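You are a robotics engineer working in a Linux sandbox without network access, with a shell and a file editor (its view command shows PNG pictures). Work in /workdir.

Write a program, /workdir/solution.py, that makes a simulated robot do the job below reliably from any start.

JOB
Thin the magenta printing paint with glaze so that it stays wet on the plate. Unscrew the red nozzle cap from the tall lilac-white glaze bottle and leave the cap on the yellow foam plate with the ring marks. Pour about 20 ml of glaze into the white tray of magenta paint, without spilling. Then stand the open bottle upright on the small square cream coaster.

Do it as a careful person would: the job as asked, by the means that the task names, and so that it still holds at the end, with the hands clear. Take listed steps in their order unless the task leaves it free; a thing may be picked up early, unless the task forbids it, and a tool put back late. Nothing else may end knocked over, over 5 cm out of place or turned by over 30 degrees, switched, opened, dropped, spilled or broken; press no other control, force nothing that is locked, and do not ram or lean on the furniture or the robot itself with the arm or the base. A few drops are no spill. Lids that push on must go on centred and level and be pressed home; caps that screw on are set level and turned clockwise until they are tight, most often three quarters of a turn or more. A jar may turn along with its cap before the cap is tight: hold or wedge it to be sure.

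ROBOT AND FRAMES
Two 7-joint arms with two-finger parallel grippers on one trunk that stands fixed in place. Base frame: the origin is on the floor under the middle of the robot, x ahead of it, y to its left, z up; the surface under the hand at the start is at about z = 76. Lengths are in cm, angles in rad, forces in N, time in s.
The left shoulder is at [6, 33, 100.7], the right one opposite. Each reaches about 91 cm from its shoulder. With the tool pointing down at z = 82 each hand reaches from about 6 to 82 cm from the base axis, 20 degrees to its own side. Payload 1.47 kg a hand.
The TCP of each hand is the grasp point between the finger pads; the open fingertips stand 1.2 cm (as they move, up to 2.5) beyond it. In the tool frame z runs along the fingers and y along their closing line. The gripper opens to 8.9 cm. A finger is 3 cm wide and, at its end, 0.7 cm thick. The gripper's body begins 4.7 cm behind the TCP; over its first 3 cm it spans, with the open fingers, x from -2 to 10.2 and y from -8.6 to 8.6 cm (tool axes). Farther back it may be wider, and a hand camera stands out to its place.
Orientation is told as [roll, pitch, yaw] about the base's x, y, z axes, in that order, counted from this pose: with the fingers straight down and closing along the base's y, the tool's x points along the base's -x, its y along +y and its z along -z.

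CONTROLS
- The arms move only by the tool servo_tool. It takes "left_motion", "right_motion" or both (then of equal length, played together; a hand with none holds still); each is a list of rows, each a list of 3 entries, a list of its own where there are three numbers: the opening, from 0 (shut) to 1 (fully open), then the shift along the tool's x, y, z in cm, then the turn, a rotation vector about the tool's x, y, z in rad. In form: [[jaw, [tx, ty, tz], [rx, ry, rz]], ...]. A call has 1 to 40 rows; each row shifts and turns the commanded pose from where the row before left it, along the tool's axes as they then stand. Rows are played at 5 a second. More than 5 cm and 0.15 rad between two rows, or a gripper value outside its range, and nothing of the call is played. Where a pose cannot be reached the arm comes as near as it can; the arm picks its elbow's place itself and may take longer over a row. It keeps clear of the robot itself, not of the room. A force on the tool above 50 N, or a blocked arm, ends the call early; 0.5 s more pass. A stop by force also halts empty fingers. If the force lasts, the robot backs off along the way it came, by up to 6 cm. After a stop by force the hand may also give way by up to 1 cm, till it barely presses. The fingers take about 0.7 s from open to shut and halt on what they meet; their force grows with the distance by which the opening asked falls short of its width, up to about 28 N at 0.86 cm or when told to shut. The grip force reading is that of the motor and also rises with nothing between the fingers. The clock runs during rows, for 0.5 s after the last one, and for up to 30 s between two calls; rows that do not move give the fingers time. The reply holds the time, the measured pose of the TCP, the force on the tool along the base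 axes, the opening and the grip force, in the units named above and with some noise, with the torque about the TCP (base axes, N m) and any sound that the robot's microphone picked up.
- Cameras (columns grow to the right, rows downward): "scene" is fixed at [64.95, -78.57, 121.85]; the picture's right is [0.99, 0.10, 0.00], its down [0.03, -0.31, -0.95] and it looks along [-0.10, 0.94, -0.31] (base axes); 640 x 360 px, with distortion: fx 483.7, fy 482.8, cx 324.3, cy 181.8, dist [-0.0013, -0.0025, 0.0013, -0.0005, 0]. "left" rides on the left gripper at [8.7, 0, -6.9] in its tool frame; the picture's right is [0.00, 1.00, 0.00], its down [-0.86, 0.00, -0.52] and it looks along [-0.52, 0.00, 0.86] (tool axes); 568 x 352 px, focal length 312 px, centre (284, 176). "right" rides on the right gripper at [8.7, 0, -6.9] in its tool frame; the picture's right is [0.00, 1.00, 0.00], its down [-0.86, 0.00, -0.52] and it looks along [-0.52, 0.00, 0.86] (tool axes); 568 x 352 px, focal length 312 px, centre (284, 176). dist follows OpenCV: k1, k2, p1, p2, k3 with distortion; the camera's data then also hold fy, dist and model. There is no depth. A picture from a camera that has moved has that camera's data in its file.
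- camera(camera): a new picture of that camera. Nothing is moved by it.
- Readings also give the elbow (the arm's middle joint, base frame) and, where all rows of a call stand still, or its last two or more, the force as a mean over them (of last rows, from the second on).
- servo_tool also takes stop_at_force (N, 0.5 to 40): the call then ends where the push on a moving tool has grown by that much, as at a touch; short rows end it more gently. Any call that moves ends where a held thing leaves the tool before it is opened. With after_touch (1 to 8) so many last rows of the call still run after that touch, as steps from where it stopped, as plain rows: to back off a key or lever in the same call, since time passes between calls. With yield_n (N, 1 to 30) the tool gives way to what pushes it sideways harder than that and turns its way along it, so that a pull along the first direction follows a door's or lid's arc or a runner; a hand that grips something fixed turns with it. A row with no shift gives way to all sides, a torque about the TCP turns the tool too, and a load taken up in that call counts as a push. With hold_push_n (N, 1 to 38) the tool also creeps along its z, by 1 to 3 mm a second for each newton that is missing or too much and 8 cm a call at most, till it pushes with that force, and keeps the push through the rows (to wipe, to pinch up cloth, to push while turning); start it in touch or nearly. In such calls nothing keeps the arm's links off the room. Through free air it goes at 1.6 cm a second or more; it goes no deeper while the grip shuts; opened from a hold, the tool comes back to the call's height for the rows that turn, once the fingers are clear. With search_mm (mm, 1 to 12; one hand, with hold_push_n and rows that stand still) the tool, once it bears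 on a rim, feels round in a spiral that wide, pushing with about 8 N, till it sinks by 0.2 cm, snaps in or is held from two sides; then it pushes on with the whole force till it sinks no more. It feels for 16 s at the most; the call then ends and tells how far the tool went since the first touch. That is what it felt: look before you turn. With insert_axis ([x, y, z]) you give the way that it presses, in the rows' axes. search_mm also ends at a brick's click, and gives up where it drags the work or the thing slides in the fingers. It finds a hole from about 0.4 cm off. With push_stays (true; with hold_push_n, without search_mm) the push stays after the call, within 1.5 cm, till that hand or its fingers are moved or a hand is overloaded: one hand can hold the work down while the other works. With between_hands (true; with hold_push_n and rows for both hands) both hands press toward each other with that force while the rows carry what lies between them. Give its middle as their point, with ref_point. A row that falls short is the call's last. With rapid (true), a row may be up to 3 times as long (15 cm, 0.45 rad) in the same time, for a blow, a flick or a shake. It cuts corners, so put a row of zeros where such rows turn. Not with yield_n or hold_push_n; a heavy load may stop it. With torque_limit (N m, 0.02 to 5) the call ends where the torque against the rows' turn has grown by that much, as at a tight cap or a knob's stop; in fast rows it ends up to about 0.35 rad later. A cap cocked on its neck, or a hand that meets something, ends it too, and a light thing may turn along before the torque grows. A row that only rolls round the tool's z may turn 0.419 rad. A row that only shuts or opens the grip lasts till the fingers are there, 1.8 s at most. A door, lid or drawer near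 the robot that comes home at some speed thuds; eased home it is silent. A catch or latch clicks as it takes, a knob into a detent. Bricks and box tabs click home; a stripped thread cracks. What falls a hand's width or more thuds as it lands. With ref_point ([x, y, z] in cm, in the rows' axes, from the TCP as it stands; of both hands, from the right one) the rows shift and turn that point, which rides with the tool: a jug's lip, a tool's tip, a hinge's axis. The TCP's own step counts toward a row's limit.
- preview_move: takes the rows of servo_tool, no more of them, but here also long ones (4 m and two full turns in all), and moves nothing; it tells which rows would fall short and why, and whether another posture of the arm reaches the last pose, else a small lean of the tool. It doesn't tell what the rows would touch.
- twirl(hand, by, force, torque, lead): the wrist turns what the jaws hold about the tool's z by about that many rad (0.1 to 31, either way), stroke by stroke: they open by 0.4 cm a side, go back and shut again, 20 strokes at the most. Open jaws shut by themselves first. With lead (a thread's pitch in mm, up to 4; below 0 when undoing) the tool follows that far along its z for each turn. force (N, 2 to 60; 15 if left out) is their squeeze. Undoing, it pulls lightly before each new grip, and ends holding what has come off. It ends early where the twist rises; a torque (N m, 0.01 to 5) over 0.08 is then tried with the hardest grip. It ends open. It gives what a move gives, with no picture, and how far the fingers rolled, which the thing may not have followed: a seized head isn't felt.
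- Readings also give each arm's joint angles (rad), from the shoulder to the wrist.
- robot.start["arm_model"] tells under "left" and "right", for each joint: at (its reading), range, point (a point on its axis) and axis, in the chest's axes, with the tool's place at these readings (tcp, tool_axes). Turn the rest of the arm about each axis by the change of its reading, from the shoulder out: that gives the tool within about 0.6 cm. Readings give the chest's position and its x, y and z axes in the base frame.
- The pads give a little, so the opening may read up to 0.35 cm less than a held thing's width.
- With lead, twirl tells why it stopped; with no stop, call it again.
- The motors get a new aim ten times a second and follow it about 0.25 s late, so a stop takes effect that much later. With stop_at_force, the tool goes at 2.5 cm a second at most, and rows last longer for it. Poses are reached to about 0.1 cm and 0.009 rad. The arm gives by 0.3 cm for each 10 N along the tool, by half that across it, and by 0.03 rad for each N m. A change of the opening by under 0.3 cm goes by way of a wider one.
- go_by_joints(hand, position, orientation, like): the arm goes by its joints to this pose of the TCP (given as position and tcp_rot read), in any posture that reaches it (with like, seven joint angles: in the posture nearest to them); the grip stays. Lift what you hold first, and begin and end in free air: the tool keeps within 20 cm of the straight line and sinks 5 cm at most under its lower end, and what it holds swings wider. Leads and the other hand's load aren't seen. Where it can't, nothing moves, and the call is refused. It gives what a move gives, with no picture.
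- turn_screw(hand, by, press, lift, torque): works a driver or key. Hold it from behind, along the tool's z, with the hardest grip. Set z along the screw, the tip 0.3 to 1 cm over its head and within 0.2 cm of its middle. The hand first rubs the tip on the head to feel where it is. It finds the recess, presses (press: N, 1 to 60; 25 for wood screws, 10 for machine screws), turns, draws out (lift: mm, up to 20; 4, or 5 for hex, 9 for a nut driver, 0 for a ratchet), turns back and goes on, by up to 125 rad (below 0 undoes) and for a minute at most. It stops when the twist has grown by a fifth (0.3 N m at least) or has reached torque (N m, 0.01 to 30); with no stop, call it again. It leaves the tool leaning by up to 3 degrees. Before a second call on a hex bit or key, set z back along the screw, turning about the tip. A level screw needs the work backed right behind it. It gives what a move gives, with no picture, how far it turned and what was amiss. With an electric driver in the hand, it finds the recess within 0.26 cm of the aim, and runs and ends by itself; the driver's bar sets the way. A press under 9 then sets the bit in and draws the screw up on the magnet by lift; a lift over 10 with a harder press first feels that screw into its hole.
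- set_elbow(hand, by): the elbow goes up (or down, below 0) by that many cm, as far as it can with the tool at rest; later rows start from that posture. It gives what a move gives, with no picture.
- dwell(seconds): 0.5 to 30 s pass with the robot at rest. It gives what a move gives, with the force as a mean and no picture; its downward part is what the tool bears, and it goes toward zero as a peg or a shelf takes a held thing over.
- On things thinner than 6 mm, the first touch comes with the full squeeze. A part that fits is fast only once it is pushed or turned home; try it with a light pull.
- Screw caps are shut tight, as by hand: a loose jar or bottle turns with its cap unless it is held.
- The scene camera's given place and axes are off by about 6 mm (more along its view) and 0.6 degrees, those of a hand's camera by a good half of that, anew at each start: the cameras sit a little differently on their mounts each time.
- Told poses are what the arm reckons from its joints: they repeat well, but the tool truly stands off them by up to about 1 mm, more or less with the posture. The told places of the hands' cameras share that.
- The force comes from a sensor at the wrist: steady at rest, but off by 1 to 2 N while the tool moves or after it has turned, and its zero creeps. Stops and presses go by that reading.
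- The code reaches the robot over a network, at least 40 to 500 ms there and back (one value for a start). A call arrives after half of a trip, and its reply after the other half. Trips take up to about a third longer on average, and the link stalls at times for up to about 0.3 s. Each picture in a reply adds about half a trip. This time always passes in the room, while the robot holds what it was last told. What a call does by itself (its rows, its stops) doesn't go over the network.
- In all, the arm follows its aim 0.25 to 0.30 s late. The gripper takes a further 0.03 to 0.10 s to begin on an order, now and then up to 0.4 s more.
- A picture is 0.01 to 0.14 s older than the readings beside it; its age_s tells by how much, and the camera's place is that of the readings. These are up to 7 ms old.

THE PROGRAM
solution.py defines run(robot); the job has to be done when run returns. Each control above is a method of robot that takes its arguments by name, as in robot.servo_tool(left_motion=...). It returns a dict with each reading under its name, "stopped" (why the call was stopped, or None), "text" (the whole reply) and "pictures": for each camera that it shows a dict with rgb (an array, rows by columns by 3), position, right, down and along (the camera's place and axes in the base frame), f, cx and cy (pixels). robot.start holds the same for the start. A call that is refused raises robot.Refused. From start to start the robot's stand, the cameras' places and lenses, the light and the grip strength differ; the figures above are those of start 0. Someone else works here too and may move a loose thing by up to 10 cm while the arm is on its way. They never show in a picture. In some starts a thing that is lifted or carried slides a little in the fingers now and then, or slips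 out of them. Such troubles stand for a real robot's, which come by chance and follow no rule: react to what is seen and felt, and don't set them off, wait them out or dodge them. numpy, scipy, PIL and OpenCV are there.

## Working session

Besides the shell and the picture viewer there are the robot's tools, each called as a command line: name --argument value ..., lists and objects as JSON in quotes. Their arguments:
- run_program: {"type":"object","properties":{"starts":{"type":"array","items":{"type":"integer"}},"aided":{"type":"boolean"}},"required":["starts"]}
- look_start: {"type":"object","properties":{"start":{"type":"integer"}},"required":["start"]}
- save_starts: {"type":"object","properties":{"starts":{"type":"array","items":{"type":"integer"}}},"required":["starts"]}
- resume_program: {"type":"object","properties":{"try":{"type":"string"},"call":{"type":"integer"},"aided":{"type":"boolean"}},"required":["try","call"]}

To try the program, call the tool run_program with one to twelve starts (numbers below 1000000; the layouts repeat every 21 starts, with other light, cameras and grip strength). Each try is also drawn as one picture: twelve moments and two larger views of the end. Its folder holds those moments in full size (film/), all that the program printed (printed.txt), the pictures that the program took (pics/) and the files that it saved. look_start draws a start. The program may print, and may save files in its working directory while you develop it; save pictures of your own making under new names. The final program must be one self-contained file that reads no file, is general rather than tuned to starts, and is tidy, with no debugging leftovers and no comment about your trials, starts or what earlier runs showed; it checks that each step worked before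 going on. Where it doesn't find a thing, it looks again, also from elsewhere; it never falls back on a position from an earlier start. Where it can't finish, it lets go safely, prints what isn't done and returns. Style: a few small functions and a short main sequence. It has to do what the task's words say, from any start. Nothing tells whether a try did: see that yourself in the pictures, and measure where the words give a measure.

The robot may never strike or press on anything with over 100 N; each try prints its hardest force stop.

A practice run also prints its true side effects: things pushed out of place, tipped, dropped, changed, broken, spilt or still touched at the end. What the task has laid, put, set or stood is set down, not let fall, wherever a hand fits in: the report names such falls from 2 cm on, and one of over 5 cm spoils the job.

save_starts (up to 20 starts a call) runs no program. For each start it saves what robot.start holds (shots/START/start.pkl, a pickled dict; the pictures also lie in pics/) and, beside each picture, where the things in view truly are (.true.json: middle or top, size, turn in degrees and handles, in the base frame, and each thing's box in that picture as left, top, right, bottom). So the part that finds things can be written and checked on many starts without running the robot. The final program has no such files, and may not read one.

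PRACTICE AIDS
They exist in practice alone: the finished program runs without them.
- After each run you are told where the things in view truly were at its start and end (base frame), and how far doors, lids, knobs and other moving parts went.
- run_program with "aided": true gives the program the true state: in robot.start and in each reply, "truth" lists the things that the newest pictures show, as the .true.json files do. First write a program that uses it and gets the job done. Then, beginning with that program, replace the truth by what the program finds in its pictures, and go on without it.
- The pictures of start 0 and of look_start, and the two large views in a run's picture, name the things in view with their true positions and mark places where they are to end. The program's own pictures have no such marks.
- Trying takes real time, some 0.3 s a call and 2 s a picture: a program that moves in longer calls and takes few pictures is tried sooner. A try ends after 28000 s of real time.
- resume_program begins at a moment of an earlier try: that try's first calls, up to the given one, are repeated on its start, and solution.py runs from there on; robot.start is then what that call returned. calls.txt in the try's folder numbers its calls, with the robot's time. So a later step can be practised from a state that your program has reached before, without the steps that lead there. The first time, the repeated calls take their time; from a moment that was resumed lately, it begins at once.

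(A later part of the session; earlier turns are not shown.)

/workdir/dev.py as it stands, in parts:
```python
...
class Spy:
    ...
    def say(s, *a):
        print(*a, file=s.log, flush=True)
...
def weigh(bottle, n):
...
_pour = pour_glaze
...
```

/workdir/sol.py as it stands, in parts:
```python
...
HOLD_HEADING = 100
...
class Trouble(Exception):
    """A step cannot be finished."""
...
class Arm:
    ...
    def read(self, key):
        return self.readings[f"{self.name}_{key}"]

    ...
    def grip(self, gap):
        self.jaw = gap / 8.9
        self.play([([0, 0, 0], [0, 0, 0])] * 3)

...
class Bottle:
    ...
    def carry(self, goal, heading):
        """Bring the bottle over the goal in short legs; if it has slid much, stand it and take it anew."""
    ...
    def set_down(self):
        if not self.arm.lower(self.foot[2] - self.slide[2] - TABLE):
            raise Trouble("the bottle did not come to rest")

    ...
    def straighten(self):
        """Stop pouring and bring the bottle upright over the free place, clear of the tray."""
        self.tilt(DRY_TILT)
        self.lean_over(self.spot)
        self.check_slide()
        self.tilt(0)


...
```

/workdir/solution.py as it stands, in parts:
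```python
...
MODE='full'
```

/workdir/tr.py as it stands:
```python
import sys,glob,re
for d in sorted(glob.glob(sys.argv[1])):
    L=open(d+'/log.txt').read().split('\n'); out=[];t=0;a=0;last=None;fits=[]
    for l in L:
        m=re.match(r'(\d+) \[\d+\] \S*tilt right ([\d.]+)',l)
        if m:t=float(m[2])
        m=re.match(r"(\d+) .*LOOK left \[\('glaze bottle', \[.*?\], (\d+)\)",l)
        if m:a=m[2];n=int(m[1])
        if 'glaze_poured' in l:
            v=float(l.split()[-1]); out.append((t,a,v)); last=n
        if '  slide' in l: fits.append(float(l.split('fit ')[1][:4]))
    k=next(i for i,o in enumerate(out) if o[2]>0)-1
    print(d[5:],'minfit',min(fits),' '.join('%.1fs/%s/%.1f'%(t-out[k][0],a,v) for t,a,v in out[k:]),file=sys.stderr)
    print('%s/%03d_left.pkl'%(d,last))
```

```bash
cd /workdir && wc -l sol.py && sed -n 1,420p sol.py
```

```text
723 sol.py
"""Open the glaze bottle, thin the magenta paint with it and stand it on the coaster.

Lengths are in cm; headings, pitches and tilts in degrees.
"""
from contextlib import suppress

import cv2
import numpy as np
from scipy.spatial.transform import Rotation

UP = np.array([0.0, 0.0, 1.0])
TOOL_DOWN = np.diag([-1.0, 1.0, -1.0])
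TABLE = 76.0
WORK_AREA = np.array([62.0, 0.0, TABLE])
BETWEEN_HANDS = np.array([45.0, 0.0, TABLE])

# The bottle's parts as cylinders: radius, then lower and upper end above its foot.
BODY = (2.4, 0.1, 14.9)
SHOULDER = (2.4, 14.0, 14.9)
RING = (1.35, 15.95, 16.1)
CAP = (1.33, 16.0, 17.9)
MOUTH_RADIUS, MOUTH_HEIGHT = 1.1, 17.4

HOLD_HEADING = 100
CARRY_HEIGHT = 3.5
HAND_ROOM = 9.5  # least distance of a hand that points down from the standing bottle
DRY_TILT = 50
GLAZE_ML = 20.0
PATCH_DEPTH = 0.8  # ml of glaze for each cm2 of the pale patch that it makes in the paint


class Trouble(Exception):
    """A step cannot be finished."""


class Slipped(Trouble):
    """A held thing has left the fingers."""


# ---------------------------------------------------------------- moving


def turn(rotation_vector):
    return Rotation.from_rotvec(rotation_vector).as_matrix()


def towards(heading):
    return np.array([np.cos(np.radians(heading)), np.sin(np.radians(heading)), 0.0])


def bearing(start, end):
    return np.degrees(np.arctan2(end[1] - start[1], end[0] - start[0]))


def facing(heading, pitch):
    """Tool axes: fingers along the heading, pitched down, with the camera on top."""
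    return Rotation.from_euler("yz", [pitch - 90, heading], degrees=True).as_matrix() @ np.diag([1.0, -1, -1])


def apart(a, b):
    """Distance as seen from above."""
    return np.linalg.norm((a - b)[..., :2], axis=-1)


class Arm:
    """One arm with its gripper and camera, driven by poses in the base frame."""

    def __init__(self, robot, name, readings):
        self.robot, self.name, self.readings = robot, name, readings
        self.side = 1 if name == "left" else -1
        self.shoulder = np.array([6.0, 33.0 * self.side, 100.7])
        self.jaw = 1.0

    def read(self, key):
        return self.readings[f"{self.name}_{key}"]

    @property
    def place(self):
        return np.array(self.read("position"))

    @property
    def axes(self):
        return Rotation.from_euler("xyz", self.read("tcp_rot")).as_matrix() @ TOOL_DOWN

    @property
    def holding(self):
        return self.jaw == 0 and self.read("finger_gap") > 1.5

    def call(self, control, **arguments):
        """Use a control; tells why it stopped early, if it did."""
        reply = getattr(self.robot, control)(**arguments)
        self.readings.update(reply)
        return reply["stopped"]

    def look(self):
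        return self.robot.camera(camera=self.name)["pictures"][self.name]

    def play(self, steps, **options):
        """Play (shift, turn) steps; tells whether they ended at a touch that was asked for."""
        rows = [[self.jaw, list(map(float, shift)), list(map(float, spin))] for shift, spin in steps]
        held = self.holding
        for first in range(0, len(rows), 40):
            stopped = self.call("servo_tool", **{f"{self.name}_motion": rows[first:first + 40]}, **options)
            if held and not self.holding:
                raise Slipped(f"the {self.name} hand is empty")
            if stopped and "stop_at_force" not in options:
                raise Trouble(stopped)
            if stopped:
                return True
        return False

    def follow(self, poses, **options):
        poses = [(self.place, self.axes)] + poses
        touched = self.play([(a.T @ (q - p), Rotation.from_matrix(a.T @ b).as_rotvec())
                             for (p, a), (q, b) in zip(poses, poses[1:])], **options)
        if not touched and np.linalg.norm(self.place - poses[-1][0]) > 1.5:
            raise Trouble(f"the {self.name} hand cannot reach {poses[-1][0].round(1)}")
        return touched

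    def move(self, place, axes=None, speed=13, **options):
        """Go straight to a pose, easing in and out."""
        start, start_axes = self.place, self.axes
        spin = np.zeros(3) if axes is None else Rotation.from_matrix(axes @ start_axes.T).as_rotvec()
        seconds = max(np.linalg.norm(place - start) / speed, np.linalg.norm(spin) / 0.48)
        times = np.linspace(0, 1, int(5 * seconds) + 3)[1:]
        return self.follow([(start + k * (place - start), turn(k * spin) @ start_axes)
                            for k in times ** 2 * (3 - 2 * times)], **options)

    def roll(self, angle):
        rows = int(abs(angle) / 0.3) + 1
        self.play([([0, 0, 0], [0, 0, angle / rows])] * rows)

    def unwind(self):
        """Roll the wrist back to near the middle of its range."""
        self.roll(self.read("joint angles")[6] - 0.7)

    def grip(self, gap):
        self.jaw = gap / 8.9
        self.play([([0, 0, 0], [0, 0, 0])] * 3)

    def lower(self, drop):
        """Ease down by about that much; tells whether a support was felt, and felt again."""
        goal = self.place - (drop + 1.5) * UP
        return all(self.move(goal, speed=1.5, stop_at_force=4) for _ in range(2))

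    def hover(self, point, axes=None):
        """Go over a point, as nearly as the hand reaches, with the fingertips above a standing bottle."""
        near = self.shoulder + (point - self.shoulder) * min(1, 63 / apart(point, self.shoulder))
        self.move(np.append(near[:2], TABLE + 25), axes)

    def rise(self):
        self.hover(self.place)

    def let_loose(self):
        """Open from the cap and rise with the wrist unwound."""
        self.grip(4.5)
        self.move(self.place + 3 * UP)
        self.rise()
        self.unwind()

    def swing(self, place, heading, pitch, posture):
        """Go to a pose given for the left arm (mirrored for the right), with the elbow up."""
        orientation = Rotation.from_matrix(facing(self.side * heading, pitch) @ TOOL_DOWN).as_euler("xyz")
        stopped = self.call("go_by_joints", hand=self.name, position=[place[0], self.side * place[1], place[2]],
                            orientation=orientation.tolist(), like=posture)
        if stopped:
            raise Trouble(stopped)

    def stand_by(self):
        """Wait aside, looking down on the near part of the table."""
        self.swing([44, 24, 108], -100, 35, [0, -0.2, -0.2, 2.15, 0.8, 1.6, -2.1])

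    def draw_back(self):
        """Go straight to where stand_by goes, with open fingers."""
        self.jaw = 1.0
        self.move(np.array([44, 24 * self.side, 108]), facing(-100 * self.side, 35), speed=16)

    def look_out(self):
        """Face the far part of the table."""
        self.swing([58, 24, 108], -50, 15, [-0.8, 0.55, 1.0, 2.3, 1.3, 0.4, -2.1])


# ---------------------------------------------------------------- seeing


def colour(picture, name):
    """How strongly each pixel shows the named colour."""
    r, g, b = cv2.split(cv2.GaussianBlur(picture["rgb"].astype(np.float32), (0, 0), 0.8))
    redness, least = r - np.maximum(g, b) - abs(g - b), np.minimum(np.minimum(r, g), b)
    return {
        "red": np.clip(redness / 30, 0, 1) * np.clip(r / 50 - 1, 0, 1),
        "pale": least / 200,
        "cream": (2 * least - np.maximum(r, g)) / 200,
        "magenta": np.minimum(r - g, 3 * (b - g)) / (r + 40),
        "yellow": np.minimum(r, g) - b > 0.3 * (np.maximum(r, g) + 40),
        "bright": np.maximum(g, b) / 255,
        "glaze": g / (r + 1),
    }[name]


def grid(centre, reach, step):
    x, y = np.meshgrid(*[np.arange(-reach, reach + step / 2, step)] * 2)
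    return centre + np.stack([x, y, 0 * x], axis=-1)


def sample(picture, image, points):
    """The image's values where a grid of base-frame points shows in it; 0 outside the view."""
    rays = points - picture["position"]
    depth = np.maximum(rays @ picture["along"], 1e-3)
    columns = picture["cx"] + picture["f"] * (rays @ picture["right"]) / depth
    rows = picture["cy"] + picture["f"] * (rays @ picture["down"]) / depth
    columns, rows = np.clip([columns, rows], -9, 9999).astype(np.float32)
    return cv2.remap(image.astype(np.float32), columns, rows, cv2.INTER_LINEAR)


def outline(picture, name, feet, cylinder, margin):
    """For each foot, how clearly an upright cylinder of that colour is outlined above it."""
    image = colour(picture, name)
    radius, low, high = cylinder
    near = (picture["position"] - feet) * [1, 1, 0]
    near /= np.linalg.norm(near, axis=-1, keepdims=True) + 1e-6
    across = np.cross(UP, near)
    steps = []
    for angle, level in zip((0.2, 0.6, 1, 1.5, 1.5, 1.5, 1.5, 1.5, 2, 2.4), (0, 0, 0, 0.1, 0.4, 0.7, 0.93, 0.98, 1, 1)):
        centre = feet + (low + level * (high - low)) * UP
        for side in (-1, 1):
            out = np.cos(angle) * near + side * np.sin(angle) * across
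            steps.append(sample(picture, image, centre + (radius - margin) * out)
                         - sample(picture, image, centre + (radius + margin) * out))
    return np.maximum(np.mean(steps, axis=0), 0)


def bottle_fit(picture, feet, capped, margin, body=BODY, body_margin=0.5):
    """For each foot, how well the picture fits a pale body under a red cap or neck ring."""
    top = outline(picture, "red", feet, CAP, margin) if capped else outline(picture, "red", feet, RING, 0.15)
    return np.sqrt(top * outline(picture, "pale", feet, body, body_margin))


def find_bottle(picture, capped, around, reach):
    """The foot of the standing bottle; the farther from where it is expected, the better it must fit."""
    feet = grid(around, reach, 0.4)
    fit = bottle_fit(picture, feet, capped, 0.4) - apart(feet, around) / 200
    if fit.max() < 0.15:
        return None
    feet = grid(feet.reshape(-1, 3)[fit.argmax()], 1, 0.05)
    return feet.reshape(-1, 3)[bottle_fit(picture, feet, capped, 0.2).argmax()]


def blobs(mask):
    mask = cv2.morphologyEx(mask.astype(np.uint8), cv2.MORPH_OPEN, cv2.getStructuringElement(cv2.MORPH_ELLIPSE, (7, 7)))
    return cv2.findContours(mask, cv2.RETR_EXTERNAL, cv2.CHAIN_APPROX_NONE)[0]


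def find_rectangle(picture, name, height, size):
    """The middle of the flat rectangle of that colour and size (short side first)."""
    points = grid(WORK_AREA + height * UP, 45, 0.2)
    from_above = sample(picture, colour(picture, name), points)
    found, least = None, 0.35
    for level in np.arange(0.25, 0.9, 0.1):
        for blob in blobs(from_above > level):
            middle, sides, _ = cv2.minAreaRect(blob)
            misfit = np.abs(0.2 * np.sort(sides) / size - 1).sum() + 1 - cv2.contourArea(blob) / (np.prod(sides) + 1)
            if misfit < least:
                found, least = np.append(points[0, 0, :2] + 0.2 * np.array(middle), TABLE), misfit
    return found


def find_tray(picture):
    return find_rectangle(picture, "magenta", 1.2, (7.7, 12.5))


def find_coaster(picture):
    return find_rectangle(picture, "cream", 0.3, (9.4, 9.4))


def shows_coaster(picture, middle):
    """Whether the coaster still shows on both sides of the bottle that stands there, and before it."""
    near = bearing(middle, picture["position"])
    ring = np.array([[middle + 3.9 * towards(near + angle) + 0.3 * UP for angle in range(-70, 71, 10)]])
    return np.mean(sample(picture, colour(picture, "pale"), ring) > 0.35) > 0.85


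def find_room(picture, mask, margin, wish, shun=None):
    """The table point nearest to the wish that has the mask all round it."""
    points = grid(wish, 30, 0.2)
    inside = cv2.medianBlur((sample(picture, mask, points) > 0.5).astype(np.uint8), 11)
    points = points[cv2.distanceTransform(inside, cv2.DIST_L2, 5) * 0.2 > margin]
    if shun is not None:
        points = points[apart(points, shun) > HAND_ROOM + 2]
    return points[apart(points, wish).argmin()] if len(points) else None


def find_bare_table(picture, shun=None):
    bright = colour(picture, "bright")
    wood = np.median(sample(picture, bright, grid(BETWEEN_HANDS, 20, 0.5)))
    return find_room(picture, bright < wood + 0.18, 4.5, BETWEEN_HANDS, shun)


def find_cap(picture, around, reach):
    """Where the loose cap shows, as a red spot or a round gap in the yellow plate."""
    feet, loose = grid(around, reach, 0.2), (CAP[0], 0.3, 2.0)
    red = sample(picture, colour(picture, "red") * (colour(picture, "magenta") < 0.3), feet + 1.5 * UP)
    fit = np.maximum(outline(picture, "red", feet, loose, 0.5) * cv2.blur(red, (9, 9)) ** 2,
                     outline(picture, "yellow", feet, loose, -0.5) ** 3)
    return feet.reshape(-1, 3)[fit.argmax()] if fit.max() > 0.05 + reach / 100 else None


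def shows_cap(picture, foot):
    """Whether the cap sits on the bottle's mouth."""
    return sample(picture, colour(picture, "red"), grid(foot + (MOUTH_HEIGHT - 0.2) * UP, 0.5, 0.1)).mean() > 0.5


def paint_map(picture, tray):
    """The paint's middle as seen from above, in mm steps: low for magenta, 1 for glaze."""
    return sample(picture, colour(picture, "glaze"), grid(tray + 0.4 * UP, 4.5, 0.1))


def glaze_poured(before, now):
    """The ml in the pale patch that has spread from the middle of the paint."""
    paint = np.median(before)
    pale = now > np.maximum(before + 0.05, paint + 0.15 * (1 - paint))
    middle = (len(now) / 2, len(now) / 2)
    patches = [cv2.contourArea(blob) for blob in blobs(pale) if cv2.pointPolygonTest(blob, middle, True) > -15]
    return PATCH_DEPTH * max(patches, default=0) / 100


def search(arm, what, find, *hints):
    """Look for a thing, if need be from higher up and to either side."""
    place, axes = arm.place, arm.axes
    for rise, yaw, dip in ((0, 0, 0), (4, 0.3, 0.2), (7, -0.3, 0)):
        if rise:
            arm.move(place + rise * UP, turn(yaw * UP) @ axes @ turn([0, -dip, 0]))
        found = find(arm.look(), *hints)
        if found is not None:
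            return found
    raise Trouble(f"{what} cannot be seen")


# ---------------------------------------------------------------- handling the bottle


class Bottle:
    """The bottle and the way it sits in the hand that holds it."""

    def __init__(self):
        self.capped = True
        self.arm = None
        self.spot = None

    @property
    def offset(self):
        """The foot, from the TCP in the tool's axes."""
        return facing(0, self.pitch).T @ (self.slide + [0.3, 0, -self.height])

    @property
    def foot(self):
        return self.arm.place + self.arm.axes @ self.offset

    def take(self, arm, foot, heading, pitch, height):
        """Close in from the side, looking at each stop, and grip the body at that height."""
        ahead, axes = towards(heading), facing(heading, pitch)
        arm.jaw = 1.0
        for _ in range(5):
            for back, above in ((11, 6), (5, 5), (1.5, 3)):
                arm.move(foot - back * ahead + (height + above) * UP, axes)
                expected, foot = foot, search(arm, "the bottle", find_bottle, self.capped, foot, 15)
                if apart(foot, expected) > 2:
                    arm.move(expected - 14 * ahead + (height + 10) * UP, axes)
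                    break
            else:
                self.arm, self.heading, self.pitch, self.height = arm, heading, pitch, height
                return self.grip_at(foot)
        raise Trouble("the bottle does not stay in its place")

    def grip_at(self, foot):
        """Bring the open fingers round the bottle that stands there and shut them."""
        self.slide, self.first_seen = np.zeros(3), None
        self.arm.move(foot - self.arm.axes @ self.offset, speed=5)
        self.arm.grip(0)
        if not self.held_by_body():
            raise Trouble("the fingers did not close on the bottle's body")

    def held_by_body(self):
        return abs(self.arm.read("finger_gap") - 2 * BODY[0]) < 0.6

    def check_slide(self):
        """See how far the bottle has slid in the fingers since the first look after the grip."""
        picture, upright = dict(self.arm.look()), facing(0, self.pitch) @ self.arm.axes.T
        picture["position"] = picture["position"] - self.arm.place
        picture.update({key: upright @ picture[key] for key in ("position", "right", "down", "along")})
        feet = np.mgrid[-1.5:2.2:0.1, -0.7:0.8:0.1, -6:1:0.1].T.reshape(70, -1, 3) - self.height * UP
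        fit = bottle_fit(picture, feet, self.capped, 0.2, SHOULDER, 0.2)
        if fit.max() > 0.25:
            seen = feet.reshape(-1, 3)[fit.argmax()]
            self.first_seen = seen if self.first_seen is None else self.first_seen
            self.slide = (seen - self.first_seen) * [1, 0, 1]

    def lift(self):
        """Bring the foot to carrying height, making up for any slide in the fingers."""
        for _ in range(4):
            self.check_slide()
            if self.height - self.slide[2] > SHOULDER[1] or not self.held_by_body():
                break
            lacking = TABLE + CARRY_HEIGHT - self.foot[2]
            if lacking < 0.5:
                return
            self.arm.move(self.arm.place + lacking * UP, speed=6)
        raise Slipped("the bottle has slid too far")

    def carry(self, goal, heading):
        """Bring the bottle over the goal in short legs; if it has slid much, stand it and take it anew."""
        for _ in range(5):
            with suppress(Slipped):
                self.lift()
                for legs in range(int(apart(goal, self.foot) / 5) + 1, 0, -1):
                    self.heading += (heading - self.heading) / legs
                    axes = facing(self.heading, self.pitch)
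                    self.arm.move(self.foot + (goal + CARRY_HEIGHT * UP - self.foot) / legs - axes @ self.offset, axes, 8)
                    self.lift()
                if np.linalg.norm(self.slide) < 1.2:
```

```bash
cd /workdir && cat mk.sh dev.py ed.py; ls runs | tail -30
```

```text
(cat sol.py dev.py; echo "MODE='$1'") > solution.py; python3 -c "import solution"; date


# ======== development instrumentation ========
import pickle, time, sys, traceback
np.set_printoptions(precision=2, suppress=True, linewidth=170)
class Spy:
    def __init__(s, robot):
        s.r = robot; s.start = robot.start; s.Refused = robot.Refused; s.n = 0; s.t0 = time.time(); s.log = open('log.txt', 'w'); s.quiet = False
    def say(s, *a):
        print(*a, file=s.log, flush=True)
    def __getattr__(s, name):
        def f(**kw):
            r = getattr(s.r, name)(**kw); s.n += 1
            who = '>'.join(x.name for x in traceback.extract_stack()[:-1] if x.filename.endswith('solution.py') and x.name not in ('run', 'call', 'play', 'follow', 'look', 'g'))
            if name == 'camera':
                c = kw['camera']; pickle.dump((r['pictures'][c], r.get('truth'), who), open('%03d_%s.pkl' % (s.n, c), 'wb'))
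                tb = [(x['name'], x['centre'], x['tilt']) for x in r.get('truth') or [] if 'bottle' in x['name'] or 'cap' in x['name']]
                s.say(s.n, '[%d]' % (time.time() - s.t0), who, 'LOOK', c, tb)
            elif not s.quiet:
                h = kw.get('hand') or ('left' if 'left_motion' in kw else 'right')
                extra = [l for l in r['text'].split('\n') if not l.startswith(('left', 'right', 'chest', 'time_s'))]
                s.say(s.n, '[%d]' % (time.time() - s.t0), who, h, r.get('time_s'), *[r.get(h + '_' + k) for k in ('position', 'contact_force', 'finger_gap', 'joint angles')], *extra)
            return r
        return f
def traced(name):
    f = globals()[name]
    def g(*a):
        o = f(*a); SPY.say('     ', name, o); return o
    globals()[name] = g
for _n in ('find_bottle', 'find_tray', 'find_coaster', 'find_room', 'find_cap', 'glaze_poured', 'shows_coaster'): traced(_n)
_rh = Bottle.check_slide
_bf = bottle_fit
def bottle_fit(*a):
    global FIT
    o = _bf(*a); FIT = o.max(); return o
def g(self):
    _rh(self); SPY.say('      slide', self.slide, 'fit %.2f' % FIT, self.first_seen, self.foot)
Bottle.check_slide = g
traced('shows_cap')
def weigh(bottle, n):
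    a = bottle.arm; u = a.axes.T @ UP; F = []; o = 5.5 / 8.9; SPY.quiet = True
    def row(j, dz): return [j, (u * dz).tolist(), [0, 0, 0]]
    load = [row(0, 0), row(0, .16), row(0, .02), row(0, .02)] + [row(0, 0)] * 6
    for i in range(n):
        a.call('servo_tool', right_motion=([row(o, -.2), row(o, 0)] if i else []) + load); A = a.read('mean force')[2]
        a.call('servo_tool', right_motion=[row(o, 0)]); B0 = a.read('contact_force')[2]
        a.call('dwell', seconds=0.6); F.append([A, B0, a.read('mean force')[2]])
    a.call('servo_tool', right_motion=[row(o, -.2), row(o, 0), row(0, 0), row(0, 0)]); SPY.quiet = False
    F = np.array(F); d = F[:, 2] * .75 + F[:, 1] * .25 - F[:, 0]
    SPY.say('WEIGH', F.T); print('WEIGH %.3f +- %.3f' % (d.mean(), d.std() / np.sqrt(n - 1))); return d.mean()
_pour = pour_glaze
def pour_glaze(left, right, bottle, tray):
    if MODE in ('dry', 'drop'):
        global GLAZE_ML
        GLAZE_ML = -1
    _pour(left, right, bottle, tray)
_lay = lay_cap
DROPPED = []
def lay_cap(left, bottle):
    if MODE == 'drop' and not DROPPED:
        DROPPED.append(1); k = int(SPY.start['left_position'][0] * 100) % 6
        SPY.say('DROP', k); print('DROP', k)
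        left.move(left.place + [[0, 0, 0], [0, 0, 0], [16, 0, -2], [4.3, 0, 0], [10, 0, -1], [0.3, 0, 0]][k]); left.grip(4.5); left.grip(0)
        raise Slipped('test')
    _lay(left, bottle)
_run = run
def run(robot):
    global SPY
    SPY = Spy(robot); _run(SPY); print('REAL', int(time.time() - SPY.t0))
s=open('sol.py').read()
def rep(a,b):
    global s
    assert s.count(a)==1,(s.count(a),a)
    s=s.replace(a,b)
def between(a,b,new):
    global s
    i=s.index(a); j=s.index(b,i); s=s[:i]+new+s[j:]
def save(): open('sol.py','w').write(s)
014_start27
014_start28
014_start29
014_start30
014_start31
014_start6
015_start21
015_start22
015_start23
015_start24
015_start25
015_start26
015_start27
015_start28
015_start31
015_start32
015_start33
015_start34
016_start14
016_start15
016_start20
016_start21
016_start32
016_start35
016_start36
016_start37
016_start38
016_start39
016_start6
016_start7
```

```bash
cd /workdir && sed -n 420,730p sol.py
```

```text
                if np.linalg.norm(self.slide) < 1.2:
                    return
            arm, foot = self.arm, np.append(self.foot[:2], TABLE)
            if arm.holding:
                self.set_down()
            self.release()
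            self.take(arm, foot, self.heading, self.pitch, self.height)
        raise Trouble("the bottle keeps slipping")

    def set_down(self):
        if not self.arm.lower(self.foot[2] - self.slide[2] - TABLE):
            raise Trouble("the bottle did not come to rest")

    def release(self):
        arm, self.arm = self.arm, None
        arm.grip(8.9)
        arm.move(arm.place - 10 * towards(self.heading) + 5 * UP)

    @property
    def lip(self):
        """The pouring side of the mouth, from the TCP in the tool's axes."""
        return self.offset + facing(0, self.pitch).T @ [0, -MOUTH_RADIUS, MOUTH_HEIGHT]

    @property
    def lean(self):
        return np.degrees(Rotation.from_matrix(self.arm.axes @ facing(self.heading, self.pitch).T).magnitude())

    def leaning(self, target, angle):
        """The hand's pose for that tilt, with the lip over the target and foot and hand above a tray's rim."""
        upright, lean = facing(self.heading, self.pitch), np.radians(angle)
        axes = turn(lean * towards(self.heading)) @ upright
        height = max(CARRY_HEIGHT - (axes @ self.offset)[2] + BODY[0] * np.sin(lean), 10.3)
        return np.append((target - axes @ self.lip)[:2], TABLE + height), axes

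    def lean_over(self, target):
        """Take the lip over the target, with the bottle leaning too little to pour."""
        self.target = target
        self.arm.move(*self.leaning(target, DRY_TILT), speed=7)

    def tilt(self, angle):
        """Roll the bottle about the fingers to that tilt, its lip staying over the target."""
        angles = np.linspace(self.lean, angle, int(abs(angle - self.lean) / 6) + 2)[1:]
        self.arm.follow([self.leaning(self.target, step) for step in angles])

    def straighten(self):
        """Stop pouring and bring the bottle upright over the free place, clear of the tray."""
        self.tilt(DRY_TILT)
        self.lean_over(self.spot)
        self.check_slide()
        self.tilt(0)


# ---------------------------------------------------------------- the job


def fetch_bottle(left, right, bottle):
    """Bring the bottle to where both hands reach it, and hold it there in the right one."""
    left.stand_by()
    right.look_out()
    foot = find_bottle(right.look(), True, WORK_AREA, 42)
    arm, other = right, left
    if foot is None or foot[1] > 1:
        arm, other = left, right
        right.stand_by()
        left.look_out()
        foot = search(left, "the bottle", find_bottle, True, WORK_AREA, 42)
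    bottle.take(arm, foot, bearing(arm.shoulder, foot) - 22 * arm.side, 10, 11)
    bottle.spot = search(other, "a free place on the table", find_bare_table)
    bottle.carry(bottle.spot, -arm.side * HOLD_HEADING)
    bottle.set_down()
    bottle.release()
    if arm is left:
        left.rise()
        left.stand_by()
    hold_bottle(right, bottle, bottle.spot)


def hold_bottle(right, bottle, foot):
    """Take the bottle where it stands and hold it, standing on the free place."""
    bottle.take(right, foot, HOLD_HEADING, 3, 10.5)
    if apart(bottle.foot, bottle.spot) > 2.5:
        bottle.carry(bottle.spot, HOLD_HEADING)
        bottle.set_down()


def unscrew_cap(left, bottle):
    """Twist the cap off from above while the right hand keeps the bottle still."""
    for _ in range(3):
        left.jaw = 0.5
        left.move(bottle.foot + 25 * UP, facing(0, 90))
        # Two views from opposite sides cancel the error of the camera's mount.
        first = search(left, "the cap", find_bottle, True, bottle.foot, 2)
        left.roll(np.pi)
        second = search(left, "the cap", find_bottle, True, bottle.foot, 2)
        bottle.arm.grip(6)
        bottle.grip_at((first + second) / 2)
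        left.move(bottle.foot + (CAP[2] + 0.9) * UP, speed=6)
        left.call("twirl", hand="left", by=-20, force=25, torque=1.5, lead=-3)
        left.jaw = 0.0 if abs(left.read("finger_gap") - 2 * CAP[0]) < 0.35 else 0.5
        stuck = left.move(left.place + 3 * UP, stop_at_force=15)
        if left.holding and not stuck:
            bottle.capped = False
            return
        left.let_loose()
    raise Trouble("the cap does not come off")


def locate_fallen_cap(left, right, bottle):
    """Find the cap with both hands out of the way, and move the bottle if it stands too near it."""
    def leave_bottle():
        if bottle.arm:
            bottle.release()
            right.rise()
            right.draw_back()

    left.draw_back()
    leave_bottle()
    for arm in (right, left):
        cap = find_cap(arm.look(), bottle.spot, 30)
        if cap is not None:
            break
    else:
        left.hover(bottle.spot + [10, 8, 0], facing(0, 80))
        cap = search(left, "the fallen cap", find_cap, bottle.spot, 15)
        left.draw_back()
    if apart(cap, bottle.spot) < HAND_ROOM:
        foot, bottle.spot = bottle.spot, search(left, "a free place on the table", find_bare_table, cap)
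        hold_bottle(right, bottle, foot)
        leave_bottle()
    return cap


def pick_up_cap(left, bottle, cap):
    """Take the cap from above, with the bulk of the hand turned away from the bottle."""
    near = apart(cap, bottle.spot) < 16 or cap[0] < bottle.spot[0]
    axes = facing(bearing(bottle.spot, cap), 90) if near else facing(bearing(left.shoulder, cap), 68)
    left.hover(cap, facing(-45, 90))
    left.hover(cap, axes)
    for height in (12, 7):
        left.move(cap + height * UP)
        cap = search(left, "the fallen cap", find_cap, cap, 4)
    left.jaw = 0.6
    left.move(cap + 5 * UP, axes)
    left.lower(3)
    left.move(left.place + 0.5 * UP)
    left.grip(0)
    if not left.holding:
        raise Slipped("the fingers missed the cap")
    left.move(left.place + 10 * UP)
    left.rise()


def lay_cap(left, bottle):
    """Set the cap on the yellow plate, well inside its edge and clear of the right hand."""
    def find_plate(picture):
        return find_room(picture, colour(picture, "yellow"), 4, wish, bottle.spot)

    wish = bottle.spot + [16.5, 0, 0]
    left.move(wish + 20 * UP)
    left.unwind()
    left.move(wish + 18 * UP, facing(0, 90))
    for height in (9, 5.5):
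        spot = search(left, "the yellow plate", find_plate)
        left.move(spot + height * UP, facing(0, 90))
    if not left.lower(2):
        raise Trouble("the cap did not come to rest")
    left.grip(4.5)
    left.move(spot + 12 * UP)
    search(left, "the cap on the plate", find_cap, spot, 3)
    left.rise()
    left.draw_back()


def remove_cap(left, right, bottle):
    """Take the cap from the bottle to the plate, fetching it again if it slips out."""
    for _ in range(4):
        with suppress(Slipped):
            if bottle.capped:
                unscrew_cap(left, bottle)
            else:
                pick_up_cap(left, bottle, locate_fallen_cap(left, right, bottle))
            return lay_cap(left, bottle)
        left.let_loose()
        bottle.capped = right.holding and shows_cap(right.look(), bottle.foot)
    raise Trouble("the cap keeps slipping")


def aim_at_tray(left, bottle, tray):
    """Put the leaning bottle's lip over the tray, with the left camera close by the paint."""
    for aside in (0, 6, 12):
        bottle.lean_over(tray - [0, aside, 0])
        expected = find_tray(left.look())
        if expected is not None:
            bottle.lean_over(expected)
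            left.move(expected + [5.5, 12, 9], facing(-115, 5))
            seen = find_tray(left.look())
            if seen is not None and apart(seen, expected) < 2.5:
                bottle.check_slide()
                return bottle.lean_over(seen)
            left.draw_back()
    raise Trouble("the magenta tray cannot be seen")


def pour_glaze(left, right, bottle, tray):
    """Tilt little by little until the pale patch in the paint holds the amount asked for."""
    if bottle.arm is None:
        hold_bottle(right, bottle, bottle.spot)
    bottle.carry(bottle.spot, 90)
    bottle.target = bottle.spot
    bottle.tilt(DRY_TILT)
    aim_at_tray(left, bottle, tray)
    before = paint_map(left.look(), bottle.target)
    angle, poured, gain = DRY_TILT, 0.0, 0.0
    while poured + 0.85 * gain < GLAZE_ML:
        if poured == 0:
            bottle.check_slide()
            angle += max((84 - angle) / 3, 1.5)
        elif gain < 2.5:
            angle += 0.8
        if angle > 100:
            raise Trouble("too little glaze is seen to come")
        bottle.tilt(angle)
        picture = left.look()
        seen = find_tray(picture)
        if seen is None or apart(seen, bottle.target) > 1.5:
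            bottle.tilt(DRY_TILT)
            left.draw_back()
            aim_at_tray(left, bottle, bottle.target)
            gain = 0.0
        else:
            gain = max(glaze_poured(before, paint_map(picture, bottle.target)) - poured, 0)
            poured += gain
    bottle.tilt(DRY_TILT)
    print(f"Poured about {glaze_poured(before, paint_map(left.look(), bottle.target)):.0f} ml.")
    left.draw_back()


def stand_on_coaster(left, right, bottle):
    """Set the bottle on the coaster's middle; do it over if it is not seen to stand there."""
    bottle.spot = search(left, "a free place on the table", find_bare_table)
    coaster = search(left, "the coaster", find_coaster)
    bottle.straighten()
    for _ in range(4):
        bottle.carry(coaster, HOLD_HEADING)
        bottle.set_down()
        if shows_coaster(left.look(), coaster):
            bottle.release()
            foot = search(right, "the standing bottle", find_bottle, False, coaster + 0.3 * UP, 6)
            if apart(foot, coaster) < 1.9:
                return right.move(right.place + [2, -10, 12])
            bottle.take(right, foot, bottle.heading, bottle.pitch, bottle.height)
        bottle.carry(bottle.spot, HOLD_HEADING)
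        left.draw_back()
        coaster = search(left, "the coaster", find_coaster)
    raise Trouble("the bottle does not come to stand on the coaster")


def let_go(robot, left, bottle):
    """Put down whatever is held, the bottle upright, and clear the hands."""
    def stop_pouring():
        if bottle.arm and bottle.lean > DRY_TILT:
            bottle.tilt(DRY_TILT)

    def clear_left():
        if bottle.arm is not left:
            if left.holding:
                left.move(bottle.spot + [16.5, 0, 23])
                left.lower(20)
                left.grip(4.5)
            left.rise()
            left.draw_back()

    def put_down():
        if bottle.arm and bottle.arm.holding:
            if bottle.lean > 20:
                bottle.straighten()
            bottle.set_down()

    def release():
        if bottle.arm:
            bottle.release()

    for step in (stop_pouring, clear_left, put_down, release):
        try:
            step()
        except (Trouble, robot.Refused) as reason:
            print(f"While letting go: {reason}.")


def run(robot):
    readings = dict(robot.start)
    left, right, bottle = Arm(robot, "left", readings), Arm(robot, "right", readings), Bottle()
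    to_do = ["unscrew the cap and leave it on the plate", "pour the glaze", "stand the bottle on the coaster"]
    try:
        tray = search(right, "the magenta tray", find_tray)
        fetch_bottle(left, right, bottle)
        remove_cap(left, right, bottle)
        to_do.pop(0)
        pour_glaze(left, right, bottle, tray)
        to_do.pop(0)
        stand_on_coaster(left, right, bottle)
    except (Trouble, robot.Refused) as reason:
        print(f"Stopped: {reason}. Not done: {'; '.join(to_do)}.")
        let_go(robot, left, bottle)
```

```bash
cd /workdir && ls runs/016_start35 | head -80; cat runs/016_start35/printed.txt; python3 tr.py 'runs/016_*'
```

```text
001_right.pkl
004_right.pkl
006_right.pkl
008_right.pkl
010_right.pkl
013_left.pkl
014_right.pkl
016_right.pkl
018_right.pkl
020_right.pkl
022_right.pkl
024_right.pkl
026_right.pkl
028_right.pkl
030_right.pkl
032_right.pkl
034_right.pkl
040_right.pkl
042_right.pkl
044_right.pkl
048_left.pkl
050_left.pkl
060_left.pkl
062_left.pkl
068_left.pkl
071_right.pkl
073_right.pkl
075_right.pkl
078_left.pkl
081_left.pkl
082_right.pkl
084_left.pkl
085_right.pkl
087_left.pkl
088_right.pkl
090_left.pkl
091_right.pkl
093_left.pkl
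094_right.pkl
096_left.pkl
097_right.pkl
099_left.pkl
100_right.pkl
102_left.pkl
104_left.pkl
106_left.pkl
108_left.pkl
110_left.pkl
112_left.pkl
114_left.pkl
116_left.pkl
117_left.pkl
120_right.pkl
122_right.pkl
124_right.pkl
126_right.pkl
128_right.pkl
131_left.pkl
134_right.pkl
calls.txt
film
film.png
log.txt
pics
printed.txt
solution.py
Poured about 20 ml.
REAL 998
runs/016_start14/114_left.pkl
runs/016_start15/112_left.pkl
runs/016_start20/114_left.pkl
runs/016_start21/119_left.pkl
runs/016_start32/116_left.pkl
runs/016_start35/114_left.pkl
runs/016_start36/114_left.pkl
runs/016_start37/114_left.pkl
runs/016_start38/112_left.pkl
runs/016_start39/112_left.pkl
runs/016_start6/149_left.pkl
runs/016_start7/129_left.pkl016_start14 minfit 0.28 0.0s/79/0.0 1.7s/81/0.9 3.1s/81/2.5 4.3s/83/5.0 5.6s/83/9.7 6.9s/82/14.4 8.2s/82/17.7 10.4s/50/19.8
016_start15 minfit 0.32 0.0s/79/0.0 1.6s/81/1.1 2.9s/82/3.3 4.1s/83/4.9 5.4s/84/8.5 6.6s/83/15.5 8.9s/50/21.0
016_start20 minfit 0.29 0.0s/80/0.0 1.7s/81/1.1 3.0s/82/3.4 4.4s/83/6.5 5.7s/82/11.5 7.0s/83/15.3 8.5s/83/19.8 10.8s/50/22.3
016_start21 minfit 0.33 0.0s/80/0.0 1.6s/81/1.3 2.9s/82/3.3 4.1s/83/6.4 5.3s/83/10.0 6.6s/83/14.6 7.9s/83/19.1 10.2s/50/21.8
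016_start32 minfit 0.26 0.0s/80/0.0 1.1s/81/0.8 2.0s/82/1.9 3.0s/83/4.3 3.9s/83/7.2 4.8s/83/11.6 5.8s/83/15.8 6.7s/83/19.0 8.6s/50/21.7
016_start35 minfit 0.29 0.0s/79/0.0 1.7s/81/0.7 3.0s/82/3.0 4.3s/82/6.1 5.7s/82/8.9 7.0s/83/13.0 8.3s/83/17.4 10.6s/50/20.2
016_start36 minfit 0.29 0.0s/80/0.0 1.1s/81/0.6 2.2s/82/2.5 3.1s/82/4.2 4.0s/84/7.2 5.0s/84/12.7 5.9s/84/17.3 7.8s/50/21.4
016_start37 minfit 0.32 0.0s/79/0.0 1.1s/81/0.4 2.0s/82/3.0 3.0s/82/4.7 3.9s/83/7.2 4.8s/83/11.2 5.7s/83/16.3 7.8s/50/21.1
016_start38 minfit 0.29 0.0s/79/0.0 1.8s/81/1.2 3.3s/82/3.5 4.7s/82/6.2 6.1s/83/10.1 7.5s/82/15.6 9.9s/50/19.2
016_start39 minfit 0.29 0.0s/79/0.0 1.6s/81/1.3 2.9s/82/3.2 4.1s/83/5.7 5.4s/84/11.0 6.7s/83/17.1 9.0s/50/21.1
016_start6 minfit 0.31 0.0s/79/0.0 1.6s/81/1.1 3.0s/81/2.9 4.3s/82/5.3 5.5s/83/8.7 6.8s/83/13.3 8.0s/83/18.5 10.3s/50/22.3
016_start7 minfit 0.27 0.0s/80/0.0 2.5s/81/2.3 4.3s/81/4.7 6.1s/82/7.0 7.9s/83/12.2 9.7s/83/20.9 12.5s/50/24.7
```

```bash
cd /workdir && d=$(ls -d runs/013_* | head -1); grep -n "_pour = pour_glaze" -A22 $d/solution.py; for d in runs/013_*; do echo $d $(cat $d/printed.txt | tr '\n' ' '); done
```

```text
637:_pour = pour_glaze
638-def pour_glaze(left, bottle, tray):
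639-    if MODE == 'dry':
640-        bottle.carry(tray, 90); return
641-    if MODE == 'weigh': w = weigh(bottle, 16)
642-    _pour(left, bottle, tray)
643-    if MODE == 'weigh':
644-        bottle.carry(bottle.spot, HOLD_HEADING); bottle.set_down(); bottle.arm.grip(5.5); bottle.arm.grip(0)
645-        print('GRAMS %.1f' % ((w - weigh(bottle, 16)) / 0.00981))
646-_run = run
647-def run(robot):
648-    global SPY
649-    SPY = Spy(robot); _run(SPY); print('REAL', int(time.time() - SPY.t0))
650-MODE='weigh'
runs/013_start10 WEIGH 2.499 +- 0.232 Poured about 22 ml. WEIGH 2.573 +- 0.040 GRAMS -7.5 REAL 1102
runs/013_start12 WEIGH 2.759 +- 0.038 Poured about 22 ml. WEIGH 2.540 +- 0.025 GRAMS 22.2 REAL 1340
runs/013_start13 WEIGH 2.738 +- 0.028 Poured about 22 ml. WEIGH 2.356 +- 0.113 GRAMS 39.0 REAL 1163
runs/013_start14 WEIGH 2.714 +- 0.029 Poured about 20 ml. WEIGH 2.467 +- 0.136 GRAMS 25.3 Stopped: the bottle did not come to rest. Not done: stand the bottle on the coaster. REAL 1527
runs/013_start15 WEIGH 2.736 +- 0.034 Poured about 21 ml. WEIGH 2.490 +- 0.042 GRAMS 25.1 REAL 1258
runs/013_start16 WEIGH 2.740 +- 0.070 Poured about 23 ml. WEIGH 2.537 +- 0.051 GRAMS 20.7 REAL 1115
runs/013_start17 WEIGH 2.760 +- 0.052 Poured about 20 ml. WEIGH 2.601 +- 0.037 GRAMS 16.2 REAL 1231
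runs/013_start18 WEIGH 2.755 +- 0.030 Poured about 22 ml. WEIGH 2.603 +- 0.023 GRAMS 15.4 REAL 1212
runs/013_start19 WEIGH 2.733 +- 0.040 Poured about 22 ml. WEIGH 2.584 +- 0.022 GRAMS 15.2 REAL 1260
runs/013_start20 WEIGH 2.712 +- 0.028 Poured about 20 ml. WEIGH 2.607 +- 0.075 GRAMS 10.7 Stopped: the bottle did not come to rest. Not done: stand the bottle on the coaster. REAL 1304
runs/013_start6 Stopped: the left hand is empty. Not done: leave the cap on the plate, pour the glaze, stand the bottle on the coaster. While letting go: stopped in row 1 (left hand): the held thing left the tool; the commanded pose is now the measured one. REAL 183
runs/013_start7 WEIGH 2.708 +- 0.091 Poured about 19 ml. WEIGH 2.391 +- 0.229 GRAMS 32.4 REAL 1413
```

```bash
cd /workdir && python3 - <<'E'
s=open('dev.py').read()
s=s.replace("""    _pour(left, right, bottle, tray)
""","""    if MODE == 'weigh': w = weigh(bottle, 70)
    _pour(left, right, bottle, tray)
    if MODE == 'weigh':
        bottle.straighten(); bottle.carry(bottle.spot, HOLD_HEADING); bottle.set_down(); bottle.arm.grip(5.5); bottle.arm.grip(0)
        print('GRAMS %.1f' % ((w - weigh(bottle, 70)) / 0.00981)); raise Trouble('weighed')
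""")
s=s.replace("""SPY.say('WEIGH', F.T); print('WEIGH %.3f +- %.3f' % (d.mean(), d.std() / np.sqrt(n - 1))); return d.mean()""",
"""SPY.say('WEIGH', F.T.tolist()); d = d[abs(d - np.median(d)) < 0.4]; print('WEIGH %.3f +- %.3f n %d' % (d.mean(), d.std() / np.sqrt(len(d) - 1), len(d))); return d.mean()""")
open('dev.py','w').write(s)
E
sh mk.sh weigh
```

```text
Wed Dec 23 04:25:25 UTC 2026
```

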